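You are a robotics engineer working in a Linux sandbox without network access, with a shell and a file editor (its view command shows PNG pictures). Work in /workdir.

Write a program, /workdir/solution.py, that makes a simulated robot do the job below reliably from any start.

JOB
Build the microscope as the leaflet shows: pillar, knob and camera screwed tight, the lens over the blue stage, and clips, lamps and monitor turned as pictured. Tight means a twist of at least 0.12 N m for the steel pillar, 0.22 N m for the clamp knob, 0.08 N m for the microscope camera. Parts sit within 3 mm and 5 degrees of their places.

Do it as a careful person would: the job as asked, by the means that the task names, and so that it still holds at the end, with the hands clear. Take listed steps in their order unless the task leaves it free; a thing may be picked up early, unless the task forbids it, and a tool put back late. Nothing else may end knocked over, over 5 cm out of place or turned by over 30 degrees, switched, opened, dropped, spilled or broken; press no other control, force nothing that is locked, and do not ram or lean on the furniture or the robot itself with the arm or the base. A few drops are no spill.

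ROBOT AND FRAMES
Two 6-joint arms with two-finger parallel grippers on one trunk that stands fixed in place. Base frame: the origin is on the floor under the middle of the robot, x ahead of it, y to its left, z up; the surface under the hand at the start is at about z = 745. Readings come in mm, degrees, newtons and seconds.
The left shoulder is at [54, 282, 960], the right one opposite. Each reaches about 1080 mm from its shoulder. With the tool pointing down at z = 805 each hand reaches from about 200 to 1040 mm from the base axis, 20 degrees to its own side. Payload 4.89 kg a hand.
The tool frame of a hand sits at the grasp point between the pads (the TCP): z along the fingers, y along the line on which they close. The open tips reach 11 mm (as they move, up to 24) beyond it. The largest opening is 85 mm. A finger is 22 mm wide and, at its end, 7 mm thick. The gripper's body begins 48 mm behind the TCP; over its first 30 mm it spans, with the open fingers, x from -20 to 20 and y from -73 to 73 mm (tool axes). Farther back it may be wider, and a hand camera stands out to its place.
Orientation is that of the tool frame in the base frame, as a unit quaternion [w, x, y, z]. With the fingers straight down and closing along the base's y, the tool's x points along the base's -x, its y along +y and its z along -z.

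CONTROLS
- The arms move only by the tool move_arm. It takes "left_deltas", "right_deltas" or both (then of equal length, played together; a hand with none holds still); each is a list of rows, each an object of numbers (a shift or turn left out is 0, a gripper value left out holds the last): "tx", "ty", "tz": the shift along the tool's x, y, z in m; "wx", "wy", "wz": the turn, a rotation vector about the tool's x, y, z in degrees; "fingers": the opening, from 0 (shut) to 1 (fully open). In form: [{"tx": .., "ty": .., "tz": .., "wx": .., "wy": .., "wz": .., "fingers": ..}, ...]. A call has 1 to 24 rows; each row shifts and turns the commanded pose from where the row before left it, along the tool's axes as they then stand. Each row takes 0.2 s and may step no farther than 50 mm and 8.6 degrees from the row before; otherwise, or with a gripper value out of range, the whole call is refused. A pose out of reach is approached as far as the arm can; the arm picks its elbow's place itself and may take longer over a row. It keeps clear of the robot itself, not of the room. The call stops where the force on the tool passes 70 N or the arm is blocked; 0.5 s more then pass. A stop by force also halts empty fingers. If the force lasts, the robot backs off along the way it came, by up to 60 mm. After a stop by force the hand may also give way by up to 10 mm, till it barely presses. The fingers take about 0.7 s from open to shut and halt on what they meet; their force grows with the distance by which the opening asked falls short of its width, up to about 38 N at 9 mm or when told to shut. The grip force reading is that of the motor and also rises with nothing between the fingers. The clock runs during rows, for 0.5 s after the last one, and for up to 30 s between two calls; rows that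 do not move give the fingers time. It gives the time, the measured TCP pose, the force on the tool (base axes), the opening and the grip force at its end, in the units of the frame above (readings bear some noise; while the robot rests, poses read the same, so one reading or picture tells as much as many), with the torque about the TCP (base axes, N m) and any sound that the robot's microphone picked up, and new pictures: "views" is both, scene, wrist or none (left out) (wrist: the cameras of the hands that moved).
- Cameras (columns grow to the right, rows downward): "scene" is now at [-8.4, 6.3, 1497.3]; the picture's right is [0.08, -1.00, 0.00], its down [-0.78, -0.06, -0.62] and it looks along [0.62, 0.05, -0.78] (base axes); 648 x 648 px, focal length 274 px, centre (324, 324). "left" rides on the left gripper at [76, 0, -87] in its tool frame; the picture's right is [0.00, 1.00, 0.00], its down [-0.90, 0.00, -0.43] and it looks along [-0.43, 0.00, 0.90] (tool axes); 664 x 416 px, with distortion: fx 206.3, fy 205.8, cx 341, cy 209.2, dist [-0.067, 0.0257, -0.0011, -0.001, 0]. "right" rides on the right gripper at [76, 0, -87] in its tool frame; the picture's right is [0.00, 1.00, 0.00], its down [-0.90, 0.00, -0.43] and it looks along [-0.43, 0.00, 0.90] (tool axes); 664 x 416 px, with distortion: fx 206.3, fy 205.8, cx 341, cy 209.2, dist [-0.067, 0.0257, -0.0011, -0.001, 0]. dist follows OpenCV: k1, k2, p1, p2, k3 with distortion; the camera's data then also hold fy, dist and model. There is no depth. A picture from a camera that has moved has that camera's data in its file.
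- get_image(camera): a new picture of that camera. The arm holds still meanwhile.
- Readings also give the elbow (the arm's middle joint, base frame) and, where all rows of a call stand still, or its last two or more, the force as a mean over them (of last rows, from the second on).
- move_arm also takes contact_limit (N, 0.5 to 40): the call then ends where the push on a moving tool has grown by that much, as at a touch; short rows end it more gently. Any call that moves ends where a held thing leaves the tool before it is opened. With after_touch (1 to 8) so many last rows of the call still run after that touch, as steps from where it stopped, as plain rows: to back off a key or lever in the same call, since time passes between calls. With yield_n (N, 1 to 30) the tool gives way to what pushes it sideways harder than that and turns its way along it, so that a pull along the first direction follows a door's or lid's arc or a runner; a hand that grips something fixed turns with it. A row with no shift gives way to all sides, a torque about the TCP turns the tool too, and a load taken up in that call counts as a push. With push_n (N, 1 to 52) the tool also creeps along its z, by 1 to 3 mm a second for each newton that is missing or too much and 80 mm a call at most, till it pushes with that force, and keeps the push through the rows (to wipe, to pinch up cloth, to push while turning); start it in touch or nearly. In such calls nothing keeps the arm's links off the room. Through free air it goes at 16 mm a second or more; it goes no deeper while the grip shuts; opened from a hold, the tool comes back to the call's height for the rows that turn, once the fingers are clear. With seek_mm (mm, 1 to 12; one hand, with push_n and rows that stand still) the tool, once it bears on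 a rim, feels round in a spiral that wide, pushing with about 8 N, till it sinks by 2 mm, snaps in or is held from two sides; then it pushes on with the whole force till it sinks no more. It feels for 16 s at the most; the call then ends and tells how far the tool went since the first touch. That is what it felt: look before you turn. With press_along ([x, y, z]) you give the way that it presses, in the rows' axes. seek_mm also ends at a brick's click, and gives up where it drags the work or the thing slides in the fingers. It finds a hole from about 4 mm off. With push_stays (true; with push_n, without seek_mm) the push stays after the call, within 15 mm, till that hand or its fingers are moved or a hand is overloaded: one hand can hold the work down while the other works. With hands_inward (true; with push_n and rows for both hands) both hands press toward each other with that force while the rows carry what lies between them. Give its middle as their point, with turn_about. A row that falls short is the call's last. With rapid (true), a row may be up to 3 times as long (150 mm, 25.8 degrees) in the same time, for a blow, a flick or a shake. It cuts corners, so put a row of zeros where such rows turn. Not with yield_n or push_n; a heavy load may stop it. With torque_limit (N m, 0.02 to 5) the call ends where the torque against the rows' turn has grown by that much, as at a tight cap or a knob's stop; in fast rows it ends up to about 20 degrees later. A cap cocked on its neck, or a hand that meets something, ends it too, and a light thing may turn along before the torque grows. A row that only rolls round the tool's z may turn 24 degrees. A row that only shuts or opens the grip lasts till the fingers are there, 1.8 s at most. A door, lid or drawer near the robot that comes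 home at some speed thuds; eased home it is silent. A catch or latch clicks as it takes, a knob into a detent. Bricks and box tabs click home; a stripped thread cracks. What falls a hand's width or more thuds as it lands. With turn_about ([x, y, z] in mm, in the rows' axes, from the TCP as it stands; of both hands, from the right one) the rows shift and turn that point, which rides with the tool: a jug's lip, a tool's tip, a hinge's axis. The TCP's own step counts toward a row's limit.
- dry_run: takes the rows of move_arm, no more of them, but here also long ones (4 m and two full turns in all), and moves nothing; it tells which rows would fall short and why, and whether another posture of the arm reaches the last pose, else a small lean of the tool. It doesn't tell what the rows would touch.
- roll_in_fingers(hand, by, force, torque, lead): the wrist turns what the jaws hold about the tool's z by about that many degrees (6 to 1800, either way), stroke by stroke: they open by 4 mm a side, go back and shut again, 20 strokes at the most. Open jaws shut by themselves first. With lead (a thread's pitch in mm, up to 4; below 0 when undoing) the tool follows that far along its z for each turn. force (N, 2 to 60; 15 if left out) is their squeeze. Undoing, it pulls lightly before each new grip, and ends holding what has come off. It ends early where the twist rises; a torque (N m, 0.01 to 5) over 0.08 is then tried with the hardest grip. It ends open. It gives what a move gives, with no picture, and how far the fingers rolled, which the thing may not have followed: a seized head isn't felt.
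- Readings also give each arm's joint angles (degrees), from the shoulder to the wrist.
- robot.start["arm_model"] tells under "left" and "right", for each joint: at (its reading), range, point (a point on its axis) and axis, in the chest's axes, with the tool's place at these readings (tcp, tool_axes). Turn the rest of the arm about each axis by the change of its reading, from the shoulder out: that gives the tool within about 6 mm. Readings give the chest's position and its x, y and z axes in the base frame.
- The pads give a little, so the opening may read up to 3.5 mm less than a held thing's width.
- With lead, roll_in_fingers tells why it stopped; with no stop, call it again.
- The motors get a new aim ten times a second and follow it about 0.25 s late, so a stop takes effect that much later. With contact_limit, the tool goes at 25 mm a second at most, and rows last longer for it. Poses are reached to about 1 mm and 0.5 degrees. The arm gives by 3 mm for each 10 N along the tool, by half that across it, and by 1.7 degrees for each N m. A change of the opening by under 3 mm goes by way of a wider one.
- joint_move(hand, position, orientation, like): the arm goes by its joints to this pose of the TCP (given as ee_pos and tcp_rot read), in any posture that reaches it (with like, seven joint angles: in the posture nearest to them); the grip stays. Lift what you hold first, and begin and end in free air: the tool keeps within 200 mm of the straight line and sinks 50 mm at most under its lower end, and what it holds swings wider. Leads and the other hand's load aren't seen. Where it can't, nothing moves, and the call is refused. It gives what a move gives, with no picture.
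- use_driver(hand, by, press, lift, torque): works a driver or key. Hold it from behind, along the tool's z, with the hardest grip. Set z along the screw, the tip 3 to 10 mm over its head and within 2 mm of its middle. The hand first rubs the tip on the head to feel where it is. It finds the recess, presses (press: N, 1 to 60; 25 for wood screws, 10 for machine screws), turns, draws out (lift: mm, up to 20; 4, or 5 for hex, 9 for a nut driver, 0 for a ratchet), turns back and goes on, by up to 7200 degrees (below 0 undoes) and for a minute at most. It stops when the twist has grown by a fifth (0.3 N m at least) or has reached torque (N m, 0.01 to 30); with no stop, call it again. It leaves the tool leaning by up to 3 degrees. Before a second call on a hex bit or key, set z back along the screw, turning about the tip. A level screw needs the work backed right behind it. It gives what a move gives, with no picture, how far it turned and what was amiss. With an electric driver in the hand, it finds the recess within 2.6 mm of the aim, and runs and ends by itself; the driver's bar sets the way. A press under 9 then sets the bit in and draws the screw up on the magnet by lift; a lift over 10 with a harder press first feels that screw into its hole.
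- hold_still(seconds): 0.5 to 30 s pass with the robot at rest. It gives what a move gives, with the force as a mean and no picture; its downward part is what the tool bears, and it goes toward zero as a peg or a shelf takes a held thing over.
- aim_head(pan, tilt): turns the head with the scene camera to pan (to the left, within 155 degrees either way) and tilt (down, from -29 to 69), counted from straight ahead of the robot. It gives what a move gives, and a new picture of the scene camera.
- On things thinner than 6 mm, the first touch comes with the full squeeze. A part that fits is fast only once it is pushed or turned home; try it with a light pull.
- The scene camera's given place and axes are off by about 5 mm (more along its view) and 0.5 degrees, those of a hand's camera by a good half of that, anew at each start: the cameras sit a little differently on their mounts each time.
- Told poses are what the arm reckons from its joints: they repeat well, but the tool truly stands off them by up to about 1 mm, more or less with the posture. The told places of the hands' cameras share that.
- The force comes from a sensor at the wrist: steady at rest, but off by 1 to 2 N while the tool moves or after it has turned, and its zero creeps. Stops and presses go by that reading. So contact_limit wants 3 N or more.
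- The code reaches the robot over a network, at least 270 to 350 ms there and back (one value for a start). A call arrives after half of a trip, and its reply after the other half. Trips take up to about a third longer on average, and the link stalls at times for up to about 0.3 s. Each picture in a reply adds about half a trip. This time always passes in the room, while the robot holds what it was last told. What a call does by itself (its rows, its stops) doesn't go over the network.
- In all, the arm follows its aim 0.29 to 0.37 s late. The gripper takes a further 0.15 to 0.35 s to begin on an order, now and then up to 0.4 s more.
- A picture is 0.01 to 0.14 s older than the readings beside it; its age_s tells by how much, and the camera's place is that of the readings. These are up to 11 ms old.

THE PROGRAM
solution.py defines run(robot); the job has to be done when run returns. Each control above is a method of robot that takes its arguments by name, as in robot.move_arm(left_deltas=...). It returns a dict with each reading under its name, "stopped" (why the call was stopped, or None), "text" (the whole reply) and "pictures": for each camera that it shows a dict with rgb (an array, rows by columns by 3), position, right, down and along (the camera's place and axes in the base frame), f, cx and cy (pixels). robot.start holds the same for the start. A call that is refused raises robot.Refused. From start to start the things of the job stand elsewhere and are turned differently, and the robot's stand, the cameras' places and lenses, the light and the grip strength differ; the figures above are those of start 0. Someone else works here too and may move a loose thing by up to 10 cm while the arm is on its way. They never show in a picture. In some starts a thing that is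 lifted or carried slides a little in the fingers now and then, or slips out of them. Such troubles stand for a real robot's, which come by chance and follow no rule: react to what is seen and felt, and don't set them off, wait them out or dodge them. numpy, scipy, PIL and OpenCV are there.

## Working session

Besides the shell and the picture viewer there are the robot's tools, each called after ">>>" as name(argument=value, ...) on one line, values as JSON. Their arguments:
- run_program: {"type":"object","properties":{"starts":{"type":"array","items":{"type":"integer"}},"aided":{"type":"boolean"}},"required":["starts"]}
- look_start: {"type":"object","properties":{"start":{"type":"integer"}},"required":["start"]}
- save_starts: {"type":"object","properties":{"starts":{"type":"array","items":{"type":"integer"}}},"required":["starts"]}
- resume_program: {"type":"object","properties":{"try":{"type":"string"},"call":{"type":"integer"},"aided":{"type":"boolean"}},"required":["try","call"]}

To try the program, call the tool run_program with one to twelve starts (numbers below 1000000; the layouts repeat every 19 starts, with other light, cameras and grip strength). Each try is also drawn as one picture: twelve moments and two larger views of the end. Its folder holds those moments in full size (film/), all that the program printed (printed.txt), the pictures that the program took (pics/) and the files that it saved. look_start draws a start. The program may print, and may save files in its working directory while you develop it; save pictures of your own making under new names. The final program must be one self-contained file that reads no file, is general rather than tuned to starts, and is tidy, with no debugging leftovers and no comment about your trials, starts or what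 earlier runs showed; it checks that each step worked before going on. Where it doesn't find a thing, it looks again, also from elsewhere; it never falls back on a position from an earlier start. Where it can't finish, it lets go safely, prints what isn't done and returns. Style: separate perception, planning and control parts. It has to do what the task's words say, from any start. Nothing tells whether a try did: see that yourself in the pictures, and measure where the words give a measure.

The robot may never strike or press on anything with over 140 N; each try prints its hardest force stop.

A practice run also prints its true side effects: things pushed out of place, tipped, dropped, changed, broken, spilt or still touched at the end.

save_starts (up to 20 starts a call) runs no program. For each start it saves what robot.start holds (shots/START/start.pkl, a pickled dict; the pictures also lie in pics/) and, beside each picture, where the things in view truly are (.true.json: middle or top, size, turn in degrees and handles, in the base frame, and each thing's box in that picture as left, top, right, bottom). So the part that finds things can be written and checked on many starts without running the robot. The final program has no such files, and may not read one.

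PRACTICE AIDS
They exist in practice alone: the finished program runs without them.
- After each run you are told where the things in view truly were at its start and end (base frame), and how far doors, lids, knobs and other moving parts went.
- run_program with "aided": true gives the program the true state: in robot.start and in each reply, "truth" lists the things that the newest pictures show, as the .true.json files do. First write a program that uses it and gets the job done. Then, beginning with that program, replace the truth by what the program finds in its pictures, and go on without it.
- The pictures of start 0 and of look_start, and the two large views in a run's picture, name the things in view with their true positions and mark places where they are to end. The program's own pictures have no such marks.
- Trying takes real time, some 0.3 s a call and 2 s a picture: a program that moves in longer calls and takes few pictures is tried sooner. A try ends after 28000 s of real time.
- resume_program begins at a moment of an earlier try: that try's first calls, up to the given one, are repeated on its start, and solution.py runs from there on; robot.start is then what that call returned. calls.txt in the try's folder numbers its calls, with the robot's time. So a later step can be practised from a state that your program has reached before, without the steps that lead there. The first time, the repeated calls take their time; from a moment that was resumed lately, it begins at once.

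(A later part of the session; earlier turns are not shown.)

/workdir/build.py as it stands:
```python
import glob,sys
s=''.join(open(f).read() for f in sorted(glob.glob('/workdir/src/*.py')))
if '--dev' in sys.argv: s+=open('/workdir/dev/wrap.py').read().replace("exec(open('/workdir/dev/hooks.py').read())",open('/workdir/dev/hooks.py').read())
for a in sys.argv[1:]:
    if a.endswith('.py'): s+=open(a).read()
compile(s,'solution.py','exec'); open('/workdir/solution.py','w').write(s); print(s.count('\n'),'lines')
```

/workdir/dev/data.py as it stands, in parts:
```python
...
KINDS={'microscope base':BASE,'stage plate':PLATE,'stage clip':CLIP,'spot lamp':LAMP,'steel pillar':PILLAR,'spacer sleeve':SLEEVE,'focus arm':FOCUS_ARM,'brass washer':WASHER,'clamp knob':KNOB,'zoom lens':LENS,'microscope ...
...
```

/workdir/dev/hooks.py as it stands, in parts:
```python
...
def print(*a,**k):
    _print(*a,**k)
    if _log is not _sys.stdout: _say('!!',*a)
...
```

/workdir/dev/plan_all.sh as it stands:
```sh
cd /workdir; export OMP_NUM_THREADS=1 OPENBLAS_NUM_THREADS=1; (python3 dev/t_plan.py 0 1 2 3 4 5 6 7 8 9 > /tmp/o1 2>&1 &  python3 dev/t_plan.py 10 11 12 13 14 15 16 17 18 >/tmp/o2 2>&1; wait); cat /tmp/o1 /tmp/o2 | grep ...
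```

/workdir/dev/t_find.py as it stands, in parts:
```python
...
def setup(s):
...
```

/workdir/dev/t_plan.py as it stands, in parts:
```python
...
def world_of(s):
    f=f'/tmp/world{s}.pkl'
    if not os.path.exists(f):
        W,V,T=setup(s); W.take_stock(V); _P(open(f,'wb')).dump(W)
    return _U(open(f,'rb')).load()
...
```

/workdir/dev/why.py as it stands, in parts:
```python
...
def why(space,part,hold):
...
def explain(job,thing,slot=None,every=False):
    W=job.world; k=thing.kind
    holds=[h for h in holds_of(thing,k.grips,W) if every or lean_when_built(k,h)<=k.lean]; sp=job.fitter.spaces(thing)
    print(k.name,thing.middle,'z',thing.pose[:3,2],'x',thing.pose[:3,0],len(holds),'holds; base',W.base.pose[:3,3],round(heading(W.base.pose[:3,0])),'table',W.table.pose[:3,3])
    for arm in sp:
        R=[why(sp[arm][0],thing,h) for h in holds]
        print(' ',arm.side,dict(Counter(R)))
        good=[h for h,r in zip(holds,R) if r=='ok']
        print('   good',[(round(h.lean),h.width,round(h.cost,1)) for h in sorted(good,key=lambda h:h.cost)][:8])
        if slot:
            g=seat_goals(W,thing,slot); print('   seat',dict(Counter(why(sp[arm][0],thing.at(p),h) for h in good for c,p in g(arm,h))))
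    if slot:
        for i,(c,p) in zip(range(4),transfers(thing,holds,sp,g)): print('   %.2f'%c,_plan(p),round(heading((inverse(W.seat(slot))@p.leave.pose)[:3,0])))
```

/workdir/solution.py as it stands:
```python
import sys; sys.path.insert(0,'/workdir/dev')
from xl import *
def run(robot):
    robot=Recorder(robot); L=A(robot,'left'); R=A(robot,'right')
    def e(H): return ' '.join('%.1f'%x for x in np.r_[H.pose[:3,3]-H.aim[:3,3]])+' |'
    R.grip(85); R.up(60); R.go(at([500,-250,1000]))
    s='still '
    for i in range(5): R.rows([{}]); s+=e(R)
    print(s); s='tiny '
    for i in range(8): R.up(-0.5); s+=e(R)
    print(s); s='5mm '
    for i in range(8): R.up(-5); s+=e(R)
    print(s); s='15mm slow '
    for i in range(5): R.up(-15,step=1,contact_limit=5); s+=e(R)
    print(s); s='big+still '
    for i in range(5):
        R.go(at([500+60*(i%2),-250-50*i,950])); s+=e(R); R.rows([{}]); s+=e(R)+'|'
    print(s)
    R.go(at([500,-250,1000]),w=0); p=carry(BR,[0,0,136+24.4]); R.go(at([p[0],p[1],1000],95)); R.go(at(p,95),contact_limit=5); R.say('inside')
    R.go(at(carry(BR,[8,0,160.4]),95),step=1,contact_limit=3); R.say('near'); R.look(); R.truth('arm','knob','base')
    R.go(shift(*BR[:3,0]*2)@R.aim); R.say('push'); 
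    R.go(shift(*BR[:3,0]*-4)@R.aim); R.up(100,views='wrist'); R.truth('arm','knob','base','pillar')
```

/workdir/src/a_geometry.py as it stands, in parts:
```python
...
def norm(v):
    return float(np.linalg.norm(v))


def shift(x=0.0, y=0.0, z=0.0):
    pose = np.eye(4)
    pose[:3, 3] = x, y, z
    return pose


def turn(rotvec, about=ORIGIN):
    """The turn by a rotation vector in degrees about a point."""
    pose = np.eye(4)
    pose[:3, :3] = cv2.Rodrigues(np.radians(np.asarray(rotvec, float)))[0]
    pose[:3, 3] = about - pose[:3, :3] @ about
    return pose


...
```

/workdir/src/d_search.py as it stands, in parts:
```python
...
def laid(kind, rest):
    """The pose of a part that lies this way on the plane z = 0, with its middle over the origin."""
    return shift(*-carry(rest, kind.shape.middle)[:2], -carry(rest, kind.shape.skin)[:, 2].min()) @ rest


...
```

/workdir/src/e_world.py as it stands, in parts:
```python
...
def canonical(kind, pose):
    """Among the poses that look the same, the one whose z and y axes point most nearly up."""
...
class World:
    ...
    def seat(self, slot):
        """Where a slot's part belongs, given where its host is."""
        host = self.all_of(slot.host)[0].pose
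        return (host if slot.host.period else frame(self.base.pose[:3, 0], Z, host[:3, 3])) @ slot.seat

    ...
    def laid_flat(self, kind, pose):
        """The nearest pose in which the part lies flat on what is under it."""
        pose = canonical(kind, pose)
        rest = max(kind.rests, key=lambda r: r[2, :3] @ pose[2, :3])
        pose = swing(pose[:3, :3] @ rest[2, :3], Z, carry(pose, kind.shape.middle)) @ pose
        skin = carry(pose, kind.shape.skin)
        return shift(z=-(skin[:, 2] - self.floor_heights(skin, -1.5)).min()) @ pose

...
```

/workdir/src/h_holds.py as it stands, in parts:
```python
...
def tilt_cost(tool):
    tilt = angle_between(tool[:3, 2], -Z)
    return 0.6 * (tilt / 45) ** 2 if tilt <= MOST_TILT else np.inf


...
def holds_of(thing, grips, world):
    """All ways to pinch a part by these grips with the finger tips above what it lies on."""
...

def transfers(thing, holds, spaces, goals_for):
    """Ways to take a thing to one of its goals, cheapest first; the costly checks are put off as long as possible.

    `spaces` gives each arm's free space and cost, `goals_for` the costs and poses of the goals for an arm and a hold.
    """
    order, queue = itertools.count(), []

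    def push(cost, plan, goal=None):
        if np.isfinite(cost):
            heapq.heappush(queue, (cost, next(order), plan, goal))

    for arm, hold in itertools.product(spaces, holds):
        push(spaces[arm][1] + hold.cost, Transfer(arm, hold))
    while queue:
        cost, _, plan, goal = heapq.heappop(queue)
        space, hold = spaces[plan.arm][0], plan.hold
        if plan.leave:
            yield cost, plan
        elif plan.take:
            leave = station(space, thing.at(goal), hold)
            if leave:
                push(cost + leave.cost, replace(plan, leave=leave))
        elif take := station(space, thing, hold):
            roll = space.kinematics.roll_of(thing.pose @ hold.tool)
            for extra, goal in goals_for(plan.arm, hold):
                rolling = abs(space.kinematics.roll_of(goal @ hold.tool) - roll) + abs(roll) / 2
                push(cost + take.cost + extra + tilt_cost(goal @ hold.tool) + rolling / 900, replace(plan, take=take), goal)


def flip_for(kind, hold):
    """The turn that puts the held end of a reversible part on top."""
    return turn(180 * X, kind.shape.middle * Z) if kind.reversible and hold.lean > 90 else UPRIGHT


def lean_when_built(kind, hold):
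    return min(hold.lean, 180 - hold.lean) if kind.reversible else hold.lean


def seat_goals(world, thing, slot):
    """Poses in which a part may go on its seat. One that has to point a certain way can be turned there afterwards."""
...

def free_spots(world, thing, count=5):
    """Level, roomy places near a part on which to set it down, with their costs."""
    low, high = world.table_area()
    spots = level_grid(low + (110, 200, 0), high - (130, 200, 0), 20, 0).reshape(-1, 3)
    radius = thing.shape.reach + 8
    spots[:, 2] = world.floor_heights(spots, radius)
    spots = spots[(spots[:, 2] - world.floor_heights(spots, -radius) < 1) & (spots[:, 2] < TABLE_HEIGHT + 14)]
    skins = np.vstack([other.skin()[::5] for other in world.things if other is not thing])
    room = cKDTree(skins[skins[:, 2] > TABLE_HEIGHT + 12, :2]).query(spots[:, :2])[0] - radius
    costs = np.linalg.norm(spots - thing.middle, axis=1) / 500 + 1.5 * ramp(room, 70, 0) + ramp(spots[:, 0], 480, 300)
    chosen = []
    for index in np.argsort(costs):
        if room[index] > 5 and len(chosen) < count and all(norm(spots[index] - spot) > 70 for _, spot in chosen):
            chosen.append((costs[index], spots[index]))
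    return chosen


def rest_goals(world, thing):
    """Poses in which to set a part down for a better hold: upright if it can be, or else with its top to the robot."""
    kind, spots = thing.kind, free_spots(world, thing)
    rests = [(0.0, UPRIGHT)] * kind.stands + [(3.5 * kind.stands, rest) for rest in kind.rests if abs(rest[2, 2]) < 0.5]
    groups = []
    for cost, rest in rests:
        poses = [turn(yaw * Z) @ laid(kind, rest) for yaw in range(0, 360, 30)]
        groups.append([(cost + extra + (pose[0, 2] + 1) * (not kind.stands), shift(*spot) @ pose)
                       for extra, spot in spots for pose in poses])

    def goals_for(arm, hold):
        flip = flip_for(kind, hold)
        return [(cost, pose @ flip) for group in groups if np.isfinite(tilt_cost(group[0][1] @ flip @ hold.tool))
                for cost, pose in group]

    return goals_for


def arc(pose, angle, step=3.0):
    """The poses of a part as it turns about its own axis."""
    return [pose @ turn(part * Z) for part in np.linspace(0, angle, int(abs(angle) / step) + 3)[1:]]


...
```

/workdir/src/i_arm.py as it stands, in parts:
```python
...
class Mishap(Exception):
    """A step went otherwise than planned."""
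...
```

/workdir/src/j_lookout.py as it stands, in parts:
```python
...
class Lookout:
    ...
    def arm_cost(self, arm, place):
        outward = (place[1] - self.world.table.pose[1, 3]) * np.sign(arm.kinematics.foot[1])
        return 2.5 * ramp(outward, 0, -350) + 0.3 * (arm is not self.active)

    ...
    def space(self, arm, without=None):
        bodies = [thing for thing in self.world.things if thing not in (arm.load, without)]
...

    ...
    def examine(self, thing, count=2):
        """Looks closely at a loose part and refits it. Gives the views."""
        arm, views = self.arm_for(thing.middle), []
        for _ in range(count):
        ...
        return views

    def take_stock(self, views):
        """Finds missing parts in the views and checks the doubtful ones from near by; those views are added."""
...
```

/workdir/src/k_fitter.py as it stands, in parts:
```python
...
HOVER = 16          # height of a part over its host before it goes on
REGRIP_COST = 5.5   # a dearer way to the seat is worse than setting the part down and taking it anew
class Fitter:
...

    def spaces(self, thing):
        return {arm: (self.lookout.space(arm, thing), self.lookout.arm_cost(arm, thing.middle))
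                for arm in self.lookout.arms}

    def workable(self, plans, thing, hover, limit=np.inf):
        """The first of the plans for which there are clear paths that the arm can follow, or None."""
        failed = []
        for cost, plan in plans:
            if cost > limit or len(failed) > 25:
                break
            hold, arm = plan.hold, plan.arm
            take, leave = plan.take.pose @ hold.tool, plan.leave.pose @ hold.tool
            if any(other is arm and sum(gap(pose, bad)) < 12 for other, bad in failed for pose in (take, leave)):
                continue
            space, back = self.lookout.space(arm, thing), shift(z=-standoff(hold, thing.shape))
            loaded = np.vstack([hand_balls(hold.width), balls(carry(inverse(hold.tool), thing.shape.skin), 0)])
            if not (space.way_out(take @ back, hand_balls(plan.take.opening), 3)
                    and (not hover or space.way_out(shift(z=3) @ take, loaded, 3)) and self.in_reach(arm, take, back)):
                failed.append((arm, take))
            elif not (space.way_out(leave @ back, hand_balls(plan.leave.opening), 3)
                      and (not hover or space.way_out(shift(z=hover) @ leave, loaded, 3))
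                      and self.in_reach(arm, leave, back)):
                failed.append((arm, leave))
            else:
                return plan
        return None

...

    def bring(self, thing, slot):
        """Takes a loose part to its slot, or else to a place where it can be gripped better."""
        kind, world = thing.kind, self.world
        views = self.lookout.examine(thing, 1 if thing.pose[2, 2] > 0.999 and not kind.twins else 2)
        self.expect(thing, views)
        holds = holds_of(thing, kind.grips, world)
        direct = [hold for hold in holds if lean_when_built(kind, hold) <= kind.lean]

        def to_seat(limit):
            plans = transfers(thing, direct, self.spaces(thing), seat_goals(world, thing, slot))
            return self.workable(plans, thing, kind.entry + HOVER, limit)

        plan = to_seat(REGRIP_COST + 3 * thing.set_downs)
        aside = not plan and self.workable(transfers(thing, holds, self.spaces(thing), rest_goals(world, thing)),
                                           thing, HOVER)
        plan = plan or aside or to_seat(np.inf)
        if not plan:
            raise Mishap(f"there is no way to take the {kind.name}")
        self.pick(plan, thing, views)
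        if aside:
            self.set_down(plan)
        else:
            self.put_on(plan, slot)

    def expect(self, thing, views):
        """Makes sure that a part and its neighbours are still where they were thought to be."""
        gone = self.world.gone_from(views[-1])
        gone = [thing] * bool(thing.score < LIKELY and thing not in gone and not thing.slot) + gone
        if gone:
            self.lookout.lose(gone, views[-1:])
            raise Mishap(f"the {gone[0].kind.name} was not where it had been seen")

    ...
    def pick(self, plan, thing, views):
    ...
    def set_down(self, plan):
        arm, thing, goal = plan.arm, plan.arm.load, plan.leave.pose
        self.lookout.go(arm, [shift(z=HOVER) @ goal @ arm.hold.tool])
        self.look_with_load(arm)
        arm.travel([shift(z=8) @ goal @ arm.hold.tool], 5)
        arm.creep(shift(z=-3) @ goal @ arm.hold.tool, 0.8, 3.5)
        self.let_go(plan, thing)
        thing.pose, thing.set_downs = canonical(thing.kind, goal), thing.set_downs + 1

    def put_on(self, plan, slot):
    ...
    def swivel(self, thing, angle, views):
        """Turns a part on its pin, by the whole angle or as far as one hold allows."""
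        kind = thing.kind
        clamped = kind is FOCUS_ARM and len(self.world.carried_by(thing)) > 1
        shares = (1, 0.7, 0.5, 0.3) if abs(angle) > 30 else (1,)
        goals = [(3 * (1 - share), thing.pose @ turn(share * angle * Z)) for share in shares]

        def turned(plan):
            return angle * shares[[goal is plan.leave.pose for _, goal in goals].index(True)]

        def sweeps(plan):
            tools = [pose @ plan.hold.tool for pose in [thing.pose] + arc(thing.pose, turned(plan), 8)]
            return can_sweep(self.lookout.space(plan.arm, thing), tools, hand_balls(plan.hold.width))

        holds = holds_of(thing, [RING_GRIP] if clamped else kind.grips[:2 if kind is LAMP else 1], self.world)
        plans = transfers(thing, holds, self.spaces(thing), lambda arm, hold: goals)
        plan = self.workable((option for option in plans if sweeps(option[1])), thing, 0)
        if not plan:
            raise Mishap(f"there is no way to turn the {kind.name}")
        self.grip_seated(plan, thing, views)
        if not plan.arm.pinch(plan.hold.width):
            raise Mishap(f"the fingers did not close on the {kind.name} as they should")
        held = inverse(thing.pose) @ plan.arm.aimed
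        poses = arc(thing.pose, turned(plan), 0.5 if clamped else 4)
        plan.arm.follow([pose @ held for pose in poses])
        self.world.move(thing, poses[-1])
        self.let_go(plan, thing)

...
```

```bash
cd /workdir && python3 - <<'EOF'
p='src/h_holds.py'; s=open(p).read()
s=s.replace('''def transfers(thing, holds, spaces, goals_for):''','''def transfers(thing, holds, spaces, goals_for, limit=99.0):''')
s=s.replace('''        if np.isfinite(cost):
            heapq''','''        if cost < limit:
            heapq''')
old=s[s.index('def rest_goals'):s.index('def arc(')]
new='''def rest_goals(world, thing):
    """Poses in which to set a part down for a better hold: upright if it can be, else flat, else leaning as it does."""
    kind, spots = thing.kind, free_spots(world, thing)
    rests = [(0.0, UPRIGHT)] * kind.stands + [(3.5 * kind.stands, rest) for rest in kind.rests if abs(rest[2, 2]) < 0.5]
    groups = []
    for cost, rest in rests + [(2.5 + 2 * kind.stands, thing.pose)]:
        poses = [turn(yaw * Z) @ laid(kind, rest) for yaw in range(0, 360, 30)]
        groups.append([(cost + extra + (pose[0, 2] + 1) / 2, shift(*spot) @ pose) for extra, spot in spots for pose in poses])

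    def goals_for(arm, hold):
        flip = flip_for(kind, hold)
        return [(cost, pose @ flip) for group in groups if np.isfinite(tilt_cost(group[0][1] @ flip @ hold.tool))
                for cost, pose in group]

    return goals_for


'''
s=s.replace(old,new)
s=s.replace('def free_spots(world, thing, count=5):','def free_spots(world, thing, count=8):')
s=s.replace('all(norm(spots[index] - spot) > 70 for','all(norm(spots[index] - spot) > 90 for')
s=s.replace('''def lean_when_built(kind, hold):
    return min(hold.lean, 180 - hold.lean) if kind.reversible else hold.lean
''','''def fitting_holds(thing, world):
    """The holds with which a part can go on its seat."""
    kind = thing.kind
    return [hold for hold in holds_of(thing, kind.grips, world)
            if min(hold.lean, 180 - hold.lean if kind.reversible else 180) <= kind.lean]
''')
open(p,'w').write(s)
p='src/k_fitter.py'; s=open(p).read()
s=s.replace('''    def workable(self, plans, thing, hover, limit=np.inf):''','''    def workable(self, plans, thing, hover):''')
s=s.replace('''        for cost, plan in plans:
            if cost > limit or len(failed) > 25:
                break
''','''        for plan in plans:
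            if len(failed) > 25:
                break
''')
old=s[s.index('    def bring('):s.index('    def expect(')]
new='''    def ways_to_seat(self, thing, slot, pose, limit):
        """Plans for taking a part from this pose straight to its seat."""
        lying = replace(thing, pose=pose)
        return transfers(lying, fitting_holds(lying, self.world), self.spaces(thing, lying.middle),
                         seat_goals(self.world, thing, slot), limit)

    def way_aside(self, thing, slot):
        """A plan for setting a part down, if possible where an easy way to its seat begins."""
        world, kind, verdicts = self.world, thing.kind, {}

        def leads_on(plan):
            pose = world.laid_flat(kind, plan.leave.pose)
            key = tuple(np.round(4 * pose[:3, 1 if kind.period else 2:]).ravel())
            if key not in verdicts and len(verdicts) < 40:
                verdicts[key] = any(self.ways_to_seat(thing, slot, pose, REGRIP_COST - 0.5))
            return verdicts.get(key)

        def plans():
            return transfers(thing, holds_of(thing, kind.grips, world), self.spaces(thing), rest_goals(world, thing))

        return (self.workable(filter(leads_on, itertools.islice(plans(), 600)), thing, HOVER)
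                or self.workable(plans(), thing, HOVER))

    def bring(self, thing, slot):
        """Takes a loose part to its slot, or else to a place where it can be gripped better."""
        kind = thing.kind
        views = self.lookout.examine(thing, 1 if thing.pose[2, 2] > 0.999 and not kind.twins else 2)
        self.expect(thing, views)

        def to_seat(limit):
            return self.workable(self.ways_to_seat(thing, slot, thing.pose, limit), thing, kind.entry + HOVER)

        plan = to_seat(REGRIP_COST + 3 * thing.set_downs)
        aside = not plan and self.way_aside(thing, slot)
        plan = plan or aside or to_seat(4 * REGRIP_COST)
        if not plan:
            raise Mishap(f"there is no way to take the {kind.name}")
        self.pick(plan, thing, views)
        if aside:
            self.set_down(plan)
        else:
            self.put_on(plan, slot)

'''
s=s.replace(old,new)
s=s.replace('''    def spaces(self, thing):
        return {arm: (self.lookout.space(arm, thing), self.lookout.arm_cost(arm, thing.middle))
                for arm in self.lookout.arms}''','''    def spaces(self, thing, place=None):
        place = thing.middle if place is None else place
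        return {arm: (self.lookout.space(arm, thing), self.lookout.arm_cost(arm, place)) for arm in self.lookout.arms}''')
s=s.replace("plan = self.workable((option for option in plans if sweeps(option[1])), thing, 0)","plan = self.workable(filter(sweeps, plans), thing, 0)")
s=s.replace("thing.pose, thing.set_downs = canonical(thing.kind, goal), thing.set_downs + 1","thing.pose, thing.set_downs = self.world.laid_flat(thing.kind, goal), thing.set_downs + 1")
open(p,'w').write(s)
p='src/h_holds.py'; s=open(p).read()
s=s.replace("            yield cost, plan\n","            yield plan\n"); open(p,'w').write(s)
p='dev/why.py'; s=open(p).read()
s=s.replace("for i,(c,p) in zip(range(4),transfers(thing,holds,sp,g)): print('   %.2f'%c,","for i,p in zip(range(4),transfers(thing,holds,sp,g)): print('   ',")
s=s.replace("holds=[h for h in holds_of(thing,k.grips,W) if every or lean_when_built(k,h)<=k.lean]","holds=holds_of(thing,k.grips,W) if every else fitting_holds(thing,W)")
open(p,'w').write(s)
p='dev/t_plan.py'; s=open(p).read()
s=s.replace("W,V,T=setup(s); W.take_stock(V); _P","""W,V,T=setup(s); bad=[]
        for _ in range(3):
            W.take_stock(V,bad)
            for th in W.loose_parts:
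                if min(norm(th.middle-t['centre']) for t in T if KINDS.get(t['name']) is th.kind)>12: W.things.remove(th); bad.append(th)
        _P""")
open(p,'w').write(s)
EOF
rm /tmp/world8.pkl /tmp/world15.pkl; timeout 570 bash dev/plan_all.sh
```

```text
0 pla:l0/0.8 cli:l0/0.2 cli:l0/0.2 lam:NONE lam:l90/0.5 DOWN lam:l60/1.7 lam:NONE lam:l101/1.9(3s) DOWN lam:l45/1.4 pil:r0/0.0 pil:r0/0.0 sle:r15/0.2 arm:r0/0.1 was:l0/0.0 kno:r0/0.0 kno:r0/0.0 len:r0/0.5 cam:NONE cam:NONE(5s) cam:r90/0.5 DOWN cam:NONE cam:r45/1.0 DOWN cam:r0/0.0 cam:r0/0.0 mon:l0/0.0 28s
1 pla:l0/0.8 cli:l0/0.2 cli:l0/0.2 lam:NONE lam:l105/0.5 DOWN lam:l60/0.9 T29 lam:l0/0.4 lam:NONE lam:l90/1.5 DOWN lam:l45/1.7 T15 lam:l0/0.4 pil:r0/0.0 pil:r0/0.0 sle:r15/0.2 arm:r0/0.1 was:l0/0.0 kno:l0/0.0 kno:l0/0.0 len:NONE len:r60/0.8(3s) DOWN len:r0/0.5 cam:r0/0.0 cam:r0/0.0 mon:l0/0.0 25s
2 pla:l0/0.8 cli:l0/0.2 cli:l0/0.2 lam:NONE lam:l90/1.5 DOWN lam:l45/1.4 lam:l30/1.7 pil:r0/0.0 pil:r0/0.0 sle:l15/0.2 arm:r0/0.1 was:l0/0.0 kno:r0/0.0 kno:r0/0.0 len:r0/0.5 cam:r0/0.0 cam:r0/0.0 mon:l0/0.0 16s
3 pla:l0/0.8 cli:l0/0.2 cli:l0/1.0 lam:l45/1.2 lam:NONE lam:l90/0.5 DOWN lam:l60/0.9 T-15 lam:r0/0.4 pil:r0/0.0 pil:r0/0.0 sle:r15/0.2 arm:r0/0.1 was:l0/0.0 kno:r0/0.0 kno:r0/0.0 len:r0/0.5 cam:r0/0.0 cam:r0/0.0 mon:l0/0.0 15s
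4 pla:l0/0.8 cli:l0/0.2 cli:l0/0.2 lam:NONE lam:l90/0.5 DOWN lam:l45/1.4 lam:l45/1.2 T15 lam:r0/0.4 pil:r0/0.0 pil:r0/0.0 sle:r15/0.2 arm:r0/0.1 was:l0/0.0 kno:r0/0.0 kno:r0/0.0 len:r0/0.5 cam:r0/0.2 cam:r0/0.0 mon:l0/0.0 20s
5 pla:l0/0.8 cli:l0/0.2 cli:l15/0.2 lam:NONE lam:l90/2.5 DOWN lam:l45/1.4 lam:l60/1.6 pil:r0/0.0 pil:r0/0.0 sle:l15/0.2 arm:r0/0.1 was:l0/0.0 kno:r0/0.0 kno:r0/0.0 len:r0/0.5 cam:r0/0.0 cam:r0/0.0 mon:l0/0.0 17s
6 pla:l0/0.8 cli:l0/0.2 cli:l0/0.2 lam:l60/3.8 lam:l60/1.3 pil:r0/0.0 pil:r0/0.0 sle:r15/0.2 arm:r0/0.1 was:l0/0.0 kno:l0/0.0 kno:l0/0.0 len:r0/0.5 cam:r0/0.0 cam:r0/0.0 mon:l0/0.0 14s
7 pla:l0/0.8 cli:l0/0.2 cli:l0/0.2 lam:l45/1.4 lam:l30/2.7 pil:r0/0.0 pil:r0/0.0 sle:NONE sle:r60/0.9 DOWN sle:r15/0.2 arm:r0/0.1 was:l0/0.0 kno:r0/0.0 kno:r0/0.0 len:r0/0.5 cam:r0/0.0 cam:r0/0.0 mon:l0/0.0 15s
Traceback (most recent call last):
  File "/workdir/dev/t_plan.py", line 47, in <module>
    try: job.do()
         ~~~~~~^^
  File "/workdir/src/l_job.py", line 81, in do
    if not self.complete(slot):
           ~~~~~~~~~~~~~^^^^^^
  File "/workdir/src/l_job.py", line 71, in complete
    if self.advance(slot):
       ~~~~~~~~~~~~^^^^^^
  File "wrap.py", line 35, in g
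    Arm.picture=lambda a,f:FV(a)
              ^^^^^^^^^
  File "/workdir/src/l_job.py", line 54, in advance
    self.fetch(slot)
    ~~~~~~~~~~^^^^^^
  File "/workdir/src/l_job.py", line 33, in fetch
    self.lookout.search([])
    ~~~~~~~~~~~~~~~~~~~^^^^
  File "/workdir/src/j_lookout.py", line 140, in search
    self.take_stock(views)
    ~~~~~~~~~~~~~~~^^^^^^^
  File "/workdir/src/j_lookout.py", line 113, in take_stock
    for thing in self.world.take_stock(views, refuted):
                 ~~~~~~~~~~~~~~~~~~~~~^^^^^^^^^^^^^^^^
  File "wrap.py", line 35, in g
    Arm.picture=lambda a,f:FV(a)
              ^^^^^^^^^
  File "/workdir/src/e_world.py", line 230, in take_stock
    evidence = Evidence(views, *self.table_area(), 2.5, known)
  File "/workdir/src/d_search.py", line 96, in __init__
    self.masks = [unexplained(view, known) for view in views]
                  ~~~~~~~~~~~^^^^^^^^^^^^^
  File "/workdir/src/d_search.py", line 86, in unexplained
    return cv2.erode(blank_out(np.uint8(255) * (floor_labels(view) > 0), view, known), np.ones((3, 3), np.uint8))
                                                ~~~~~~~~~~~~^^^^^^
  File "/workdir/src/d_search.py", line 38, in floor_labels
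    labels = np.full(view.rgb.shape[:2], not view.floors, np.uint8)
                     ^^^^^^^^
AttributeError: 'FV' object has no attribute 'rgb'
10 pla:l0/0.8 cli:l0/0.2 cli:l0/0.3 lam:l60/0.8 lam:NONE lam:l89/3.3 DOWN lam:l60/0.9 T180 lam:r0/0.4 pil:r0/0.0 pil:r0/0.0 sle:r15/0.2 arm:r0/0.4 was:l0/0.0 kno:r0/0.0 kno:r0/0.0 len:r0/0.5 cam:r0/0.0 cam:r0/0.0 mon:l0/0.0 18s
11 pla:l0/0.8 cli:l0/0.2 cli:l0/0.2 lam:l45/1.3 lam:l45/1.2 pil:r0/0.0 pil:r0/0.0 sle:NONE sle:NONE(7s) sle:r75/0.5 DOWN sle:NONE sle:r60/0.7 DOWN sle:r15/0.2 arm:r0/0.2 was:l0/0.0 kno:r0/0.0 kno:r0/0.0 len:NONE len:r60/1.0(2s) DOWN len:r0/0.5 cam:r0/0.0 cam:r0/0.0 mon:l0/0.0 31s
12 pla:l0/0.8 cli:l0/0.2 cli:l0/0.2 lam:l45/1.4 lam:NONE lam:l75/1.4 DOWN lam:l45/1.4 pil:r0/0.0 pil:l0/0.0 sle:r15/0.2 arm:r0/0.1 was:l0/0.0 kno:r0/0.0 kno:l0/0.0 len:r0/0.5 cam:r0/0.0 cam:r0/0.0 mon:l0/0.0 16s
13 pla:l0/0.8 cli:l15/0.2 cli:l15/0.7 lam:l60/0.9 lam:l60/0.9 T-75 lam:l0/0.4 pil:r0/0.0 pil:r0/0.0 sle:r15/0.2 arm:r0/0.1 was:l0/0.0 kno:r0/0.0 kno:r0/0.0 len:r0/0.5 cam:NONE cam:r60/1.3 DOWN cam:r0/0.0 cam:r0/0.0 mon:l0/0.0 14s
14 pla:l0/0.8 cli:l0/0.2 cli:l0/0.2 lam:l30/1.7 lam:l45/1.2 pil:r0/0.0 pil:r0/0.0 sle:r15/0.2 arm:r0/0.1 was:l0/0.0 kno:l0/0.0 kno:r0/0.0 len:r0/0.5 cam:r0/0.0 cam:r0/0.0 mon:l0/0.0 15s
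Traceback (most recent call last):
  File "/workdir/dev/t_plan.py", line 47, in <module>
    try: job.do()
         ~~~~~~^^
  File "/workdir/src/l_job.py", line 81, in do
    if not self.complete(slot):
           ~~~~~~~~~~~~~^^^^^^
  File "/workdir/src/l_job.py", line 71, in complete
    if self.advance(slot):
       ~~~~~~~~~~~~^^^^^^
  File "wrap.py", line 35, in g
    Arm.picture=lambda a,f:FV(a)
              ^^^^^^^^^
  File "/workdir/src/l_job.py", line 54, in advance
    self.fetch(slot)
    ~~~~~~~~~~^^^^^^
  File "/workdir/src/l_job.py", line 33, in fetch
    self.lookout.search([])
    ~~~~~~~~~~~~~~~~~~~^^^^
  File "/workdir/src/j_lookout.py", line 140, in search
    self.take_stock(views)
    ~~~~~~~~~~~~~~~^^^^^^^
  File "/workdir/src/j_lookout.py", line 113, in take_stock
    for thing in self.world.take_stock(views, refuted):
                 ~~~~~~~~~~~~~~~~~~~~~^^^^^^^^^^^^^^^^
  File "wrap.py", line 35, in g
    Arm.picture=lambda a,f:FV(a)
              ^^^^^^^^^
  File "/workdir/src/e_world.py", line 230, in take_stock
    evidence = Evidence(views, *self.table_area(), 2.5, known)
  File "/workdir/src/d_search.py", line 96, in __init__
    self.masks = [unexplained(view, known) for view in views]
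                  ~~~~~~~~~~~^^^^^^^^^^^^^
  File "/workdir/src/d_search.py", line 86, in unexplained
    return cv2.erode(blank_out(np.uint8(255) * (floor_labels(view) > 0), view, known), np.ones((3, 3), np.uint8))
                                                ~~~~~~~~~~~~^^^^^^
  File "/workdir/src/d_search.py", line 38, in floor_labels
    labels = np.full(view.rgb.shape[:2], not view.floors, np.uint8)
                     ^^^^^^^^
AttributeError: 'FV' object has no attribute 'rgb'
```

```bash
cd /workdir && python3 build.py --dev
```

```text
2314 lines
```

>>> run_program(starts=[52,50,46], aided=true)

```text
start 52: the program ran to its end; ended at 691 s after 233 calls; force stops 0; side effects: ms base is still touched; picture: runs/014_start52/film.png
truly, at the start (base frame, mm): microscope base middle [513.0, -77.0, 764.0], turned 173.0 degrees; stage plate middle [370.0, 270.0, 766.0], turned -90.0 degrees; stage clip middle [466.0, 88.0, 756.0], turned 77.0 degrees; spot lamp middle [281.0, 95.0, 753.0], turned -100.0 degrees; stage clip middle [711.0, 238.0, 754.0], turned -115.0 degrees; spot lamp middle [482.0, 169.0, 763.0], turned 41.0 degrees; spacer sleeve middle [359.0, -221.0, 800.0], turned -59.0 degrees; focus arm middle [395.0, -427.0, 775.0], turned -143.0 degrees; brass washer middle [370.0, 165.0, 764.0], turned -90.0 degrees; zoom lens middle [648.0, -385.0, 791.0], turned 28.0 degrees; small monitor middle [572.0, 225.0, 814.0], turned -90.0 degrees; steel pillar middle [560.0, -240.0, 828.0], turned -90.0 degrees; clamp knob middle [331.0, 19.0, 754.0], turned 62.0 degrees; microscope camera middle [328.0, -97.0, 768.0], turned -86.0 degrees; microscope leaflet middle [770.0, -49.0, 878.0], turned -90.0 degrees; parts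 board middle [463.0, -325.0, 756.0], turned -90.0 degrees
truly, at the end (base frame, mm): microscope base middle [513.0, -77.0, 764.0], turned 173.0 degrees; stage plate middle [515.0, -53.0, 767.0], turned -128.0 degrees; stage clip middle [553.0, -58.0, 773.0], turned 173.0 degrees; spot lamp middle [456.0, -88.0, 803.0], turned 36.0 degrees; stage clip middle [478.0, -49.0, 773.0], turned -8.0 degrees; spot lamp middle [565.0, -103.0, 803.0], turned 134.0 degrees; spacer sleeve middle [359.0, -221.0, 800.0], turned -59.0 degrees; focus arm middle [395.0, -427.0, 775.0], turned -143.0 degrees; brass washer middle [370.0, 165.0, 764.0], turned -90.0 degrees; zoom lens middle [648.0, -385.0, 791.0], turned 28.0 degrees; small monitor middle [572.0, 225.0, 814.0], turned -90.0 degrees; steel pillar middle [560.0, -240.0, 828.0], turned -90.0 degrees; clamp knob middle [331.0, 19.0, 754.0], turned 62.0 degrees; microscope camera middle [328.0, -97.0, 768.0], turned -86.0 degrees; parts board middle [463.0, -325.0, 756.0], turned -90.0 degrees; peg board middle [462.0, 215.0, 759.0], turned -90.0 degrees
the fingers met something on their way round the spot lamp; trying again
Traceback (most recent call last):
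  File "solution.py", line 2311, in run
    else: _run(robot)
          ~~~~^^^^^^^
  File "solution.py", line 2235, in run
    Job(robot).do()
    ~~~~~~~~~~~~~^^
  File "solution.py", line 2225, in do
    if not self.complete(slot):
           ~~~~~~~~~~~~~^^^^^^
  File "solution.py", line 2219, in complete
    self.recover(mishap)
    ~~~~~~~~~~~~^^^^^^^^
  File "solution.py", line 2210, in recover
    raise mishap
  File "solution.py", line 2215, in complete
    if self.advance(slot):
       ~~~~~~~~~~~~^^^^^^
  File "solution.py", line 2270, in g
    r=f(*a,**k)
  File "solution.py", line 2204, in advance
    self.fitter.swivel(thing, self.misturn(thing), views)
    ~~~~~~~~~~~~~~~~~~^^^^^^^^^^^^^^^^^^^^^^^^^^^^^^^^^^^
  File "solution.py", line 2270, in g
    r=f(*a,**k)
  File "solution.py", line 2105, in swivel
    self.grip_seated(plan, thing, views)
    ~~~~~~~~~~~~~~~~^^^^^^^^^^^^^^^^^^^^
  File "solution.py", line 2117, in grip_seated
    self.reach_round(plan, thing)
    ~~~~~~~~~~~~~~~~^^^^^^^^^^^^^
  File "solution.py", line 1999, in reach_round
    raise Mishap(f"the fingers met something on their way round the {thing.kind.name}")
<run_path>.Mishap: the fingers met something on their way round the spot lamp

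END calls 234 pictures 56 real 368 cpu 51 mem 300

start 50: the program ran to its end; ended at 975 s after 285 calls; force stops 0; side effects: ms pillar is still touched; picture: runs/014_start50/film.png
truly, at the start (base frame, mm): microscope base middle [503.0, 39.0, 764.0], turned -1.0 degrees; stage plate middle [347.0, 365.0, 766.0], turned -94.0 degrees; stage clip middle [326.0, 109.0, 754.0], turned -72.0 degrees; spot lamp middle [347.0, 466.0, 753.0], turned 32.0 degrees; stage clip middle [502.0, 505.0, 754.0], turned 123.0 degrees; spot lamp middle [431.0, 444.0, 760.0], turned 171.0 degrees; spacer sleeve middle [296.0, -97.0, 790.0], turned -21.0 degrees; focus arm middle [408.0, -270.0, 775.0], turned -19.0 degrees; brass washer middle [340.0, 261.0, 764.0], turned -94.0 degrees; zoom lens middle [598.0, -260.0, 801.0], turned 144.0 degrees; small monitor middle [545.0, 307.0, 814.0], turned -94.0 degrees; steel pillar middle [569.0, -137.0, 828.0], turned -92.0 degrees; clamp knob middle [420.0, -419.0, 754.0], turned -141.0 degrees; microscope camera middle [479.0, -109.0, 778.0], turned -86.0 degrees; microscope leaflet middle [756.0, 27.0, 878.0], turned -90.0 degrees; peg board middle [435.0, 304.0, 759.0], turned -94.0 degrees
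truly, at the end (base frame, mm): microscope base middle [503.0, 40.0, 764.0], turned -1.0 degrees; stage plate middle [502.0, 16.0, 767.0], turned -136.0 degrees; stage clip middle [465.0, 16.0, 773.0], turned -3.0 degrees; spot lamp middle [450.0, 60.0, 803.0], turned -37.0 degrees; stage clip middle [540.0, 15.0, 773.0], turned 179.0 degrees; spot lamp middle [558.0, 57.0, 803.0], turned -143.0 degrees; spacer sleeve middle [500.0, 15.0, 784.0], turned -2.0 degrees; focus arm middle [408.0, -270.0, 775.0], turned -19.0 degrees; brass washer middle [340.0, 261.0, 764.0], turned -94.0 degrees; zoom lens middle [598.0, -260.0, 801.0], turned 144.0 degrees; small monitor middle [545.0, 307.0, 814.0], turned -94.0 degrees; steel pillar middle [505.0, 116.0, 845.0], turned -71.0 degrees; clamp knob middle [420.0, -419.0, 754.0], turned -141.0 degrees; microscope camera middle [479.0, -109.0, 778.0], turned -86.0 degrees; microscope leaflet middle [756.0, 27.0, 878.0], turned -90.0 degrees; peg board middle [435.0, 304.0, 759.0], turned -94.0 degrees
~~~~^^^^^^
  File "solution.py", line 2215, in complete
    if self.advance(slot):
       ~~~~~~~~~~~~^^^^^^
  File "solution.py", line 2270, in g
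    r=f(*a,**k)
  File "solution.py", line 2200, in advance
    views = self.check(thing)
  File "solution.py", line 2186, in check
    views = self.fitter.inspect(thing, 2 if thing.slot.slack else 1)
  File "solution.py", line 2083, in inspect
    self.world.track_seated(thing, views)
    ~~~~~~~~~~~~~~~~~~~~~~~^^^^^^^^^^^^^^
  File "solution.py", line 2271, in g
    if after: after(m,r,*a,**k)
              ~~~~~^^^^^^^^^^^^
  File "solution.py", line 2291, in <lambda>
    _hook(World,'track_seated',None,lambda m,r,w,t,v:_say('seated',_tr(t),'off seat',_d(w.seat(t.slot),t.pose)))
                                                                                     ~~^^^^^^^^^^^^^^^^^^^^^^^
  File "solution.py", line 2258, in _d
    m=inverse(axes)@b@inverse(a)@axes; return str(np.r_[m[:3,3],rotvec_of(m)]).replace('  ',' ').replace('  ',' ')
                                                                ~~~~~~~~~^^^
  File "solution.py", line 69, in rotvec_of
    return Rotation.from_matrix(pose[:3, :3]).as_rotvec(degrees=True)
           ~~~~~~~~~~~~~~~~~~~~^^^^^^^^^^^^^^
  File "scipy/spatial/transform/_rotation.pyx", line 1143, in scipy.spatial.transform._rotation.Rotation.from_matrix
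ValueError: Non-positive determinant (left-handed or null coordinate frame) in rotation matrix 0: [[ 0.  0. -0.]
 [ 0.  0. -0.]
 [-0. -0.  0.]].

END calls 286 pictures 65 real 507 cpu 58 mem 302

start 46: the program ran to its end; ended at 294 s after 97 calls; force stops 0; side effects: none; picture: runs/014_start46/film.png
truly, at the start (base frame, mm): microscope base middle [585.0, -19.0, 764.0], turned -96.0 degrees; stage plate middle [557.0, 271.0, 766.0], turned -91.0 degrees; stage clip middle [542.0, 89.0, 765.0], turned 179.0 degrees; spot lamp middle [483.0, 329.0, 758.0], turned -153.0 degrees; stage clip middle [883.0, 182.0, 754.0], turned 123.0 degrees; spot lamp middle [656.0, 318.0, 759.0], turned -4.0 degrees; spacer sleeve middle [754.0, -82.0, 790.0], turned -177.0 degrees; focus arm middle [809.0, -432.0, 779.0], turned -145.0 degrees; brass washer middle [555.0, 166.0, 764.0], turned -91.0 degrees; zoom lens middle [488.0, -212.0, 791.0], turned -155.0 degrees; small monitor middle [758.0, 222.0, 814.0], turned -91.0 degrees; steel pillar middle [799.0, -242.0, 828.0], turned -92.0 degrees; clamp knob middle [631.0, -193.0, 760.0], turned -153.0 degrees; microscope camera middle [609.0, -263.0, 778.0], turned 11.0 degrees; parts board middle [699.0, -324.0, 756.0], turned -92.0 degrees; peg board middle [648.0, 214.0, 759.0], turned -91.0 degrees
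truly, at the end (base frame, mm): microscope base middle [585.0, -19.0, 764.0], turned -96.0 degrees; stage plate middle [560.0, -16.0, 767.0], turned -128.0 degrees; stage clip middle [542.0, 89.0, 765.0], turned 179.0 degrees; spot lamp middle [483.0, 329.0, 758.0], turned -153.0 degrees; stage clip middle [565.0, 21.0, 773.0], turned -97.0 degrees; spot lamp middle [656.0, 318.0, 759.0], turned -4.0 degrees; spacer sleeve middle [754.0, -82.0, 790.0], turned -177.0 degrees; focus arm middle [809.0, -432.0, 779.0], turned -145.0 degrees; brass washer middle [555.0, 166.0, 764.0], turned -91.0 degrees; zoom lens middle [488.0, -212.0, 791.0], turned -155.0 degrees; small monitor middle [758.0, 222.0, 814.0], turned -91.0 degrees; steel pillar middle [799.0, -242.0, 828.0], turned -92.0 degrees; clamp knob middle [631.0, -193.0, 760.0], turned -153.0 degrees; microscope camera middle [609.0, -263.0, 778.0], turned 11.0 degrees; parts board middle [699.0, -324.0, 756.0], turned -92.0 degrees; peg board middle [648.0, 214.0, 759.0], turned -91.0 degrees
there is no way to take the stage clip; trying again
Traceback (most recent call last):
  File "solution.py", line 2311, in run
    else: _run(robot)
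          ~~~~^^^^^^^
  File "solution.py", line 2235, in run
    Job(robot).do()
    ~~~~~~~~~~~~~^^
  File "solution.py", line 2225, in do
    if not self.complete(slot):
           ~~~~~~~~~~~~~^^^^^^
  File "solution.py", line 2219, in complete
    self.recover(mishap)
    ~~~~~~~~~~~~^^^^^^^^
  File "solution.py", line 2210, in recover
    raise mishap
  File "solution.py", line 2215, in complete
    if self.advance(slot):
       ~~~~~~~~~~~~^^^^^^
  File "solution.py", line 2270, in g
    r=f(*a,**k)
  File "solution.py", line 2198, in advance
    self.fetch(slot)
    ~~~~~~~~~~^^^^^^
  File "solution.py", line 2181, in fetch
    self.fitter.bring(max(parts, key=lambda thing: (thing.set_downs, thing.score)), slot)
    ~~~~~~~~~~~~~~~~~^^^^^^^^^^^^^^^^^^^^^^^^^^^^^^^^^^^^^^^^^^^^^^^^^^^^^^^^^^^^^^^^^^^^
  File "solution.py", line 1970, in bring
    raise Mishap(f"there is no way to take the {kind.name}")
<run_path>.Mishap: there is no way to take the stage clip

END calls 98 pictures 30 real 282 cpu 127 mem 299
```

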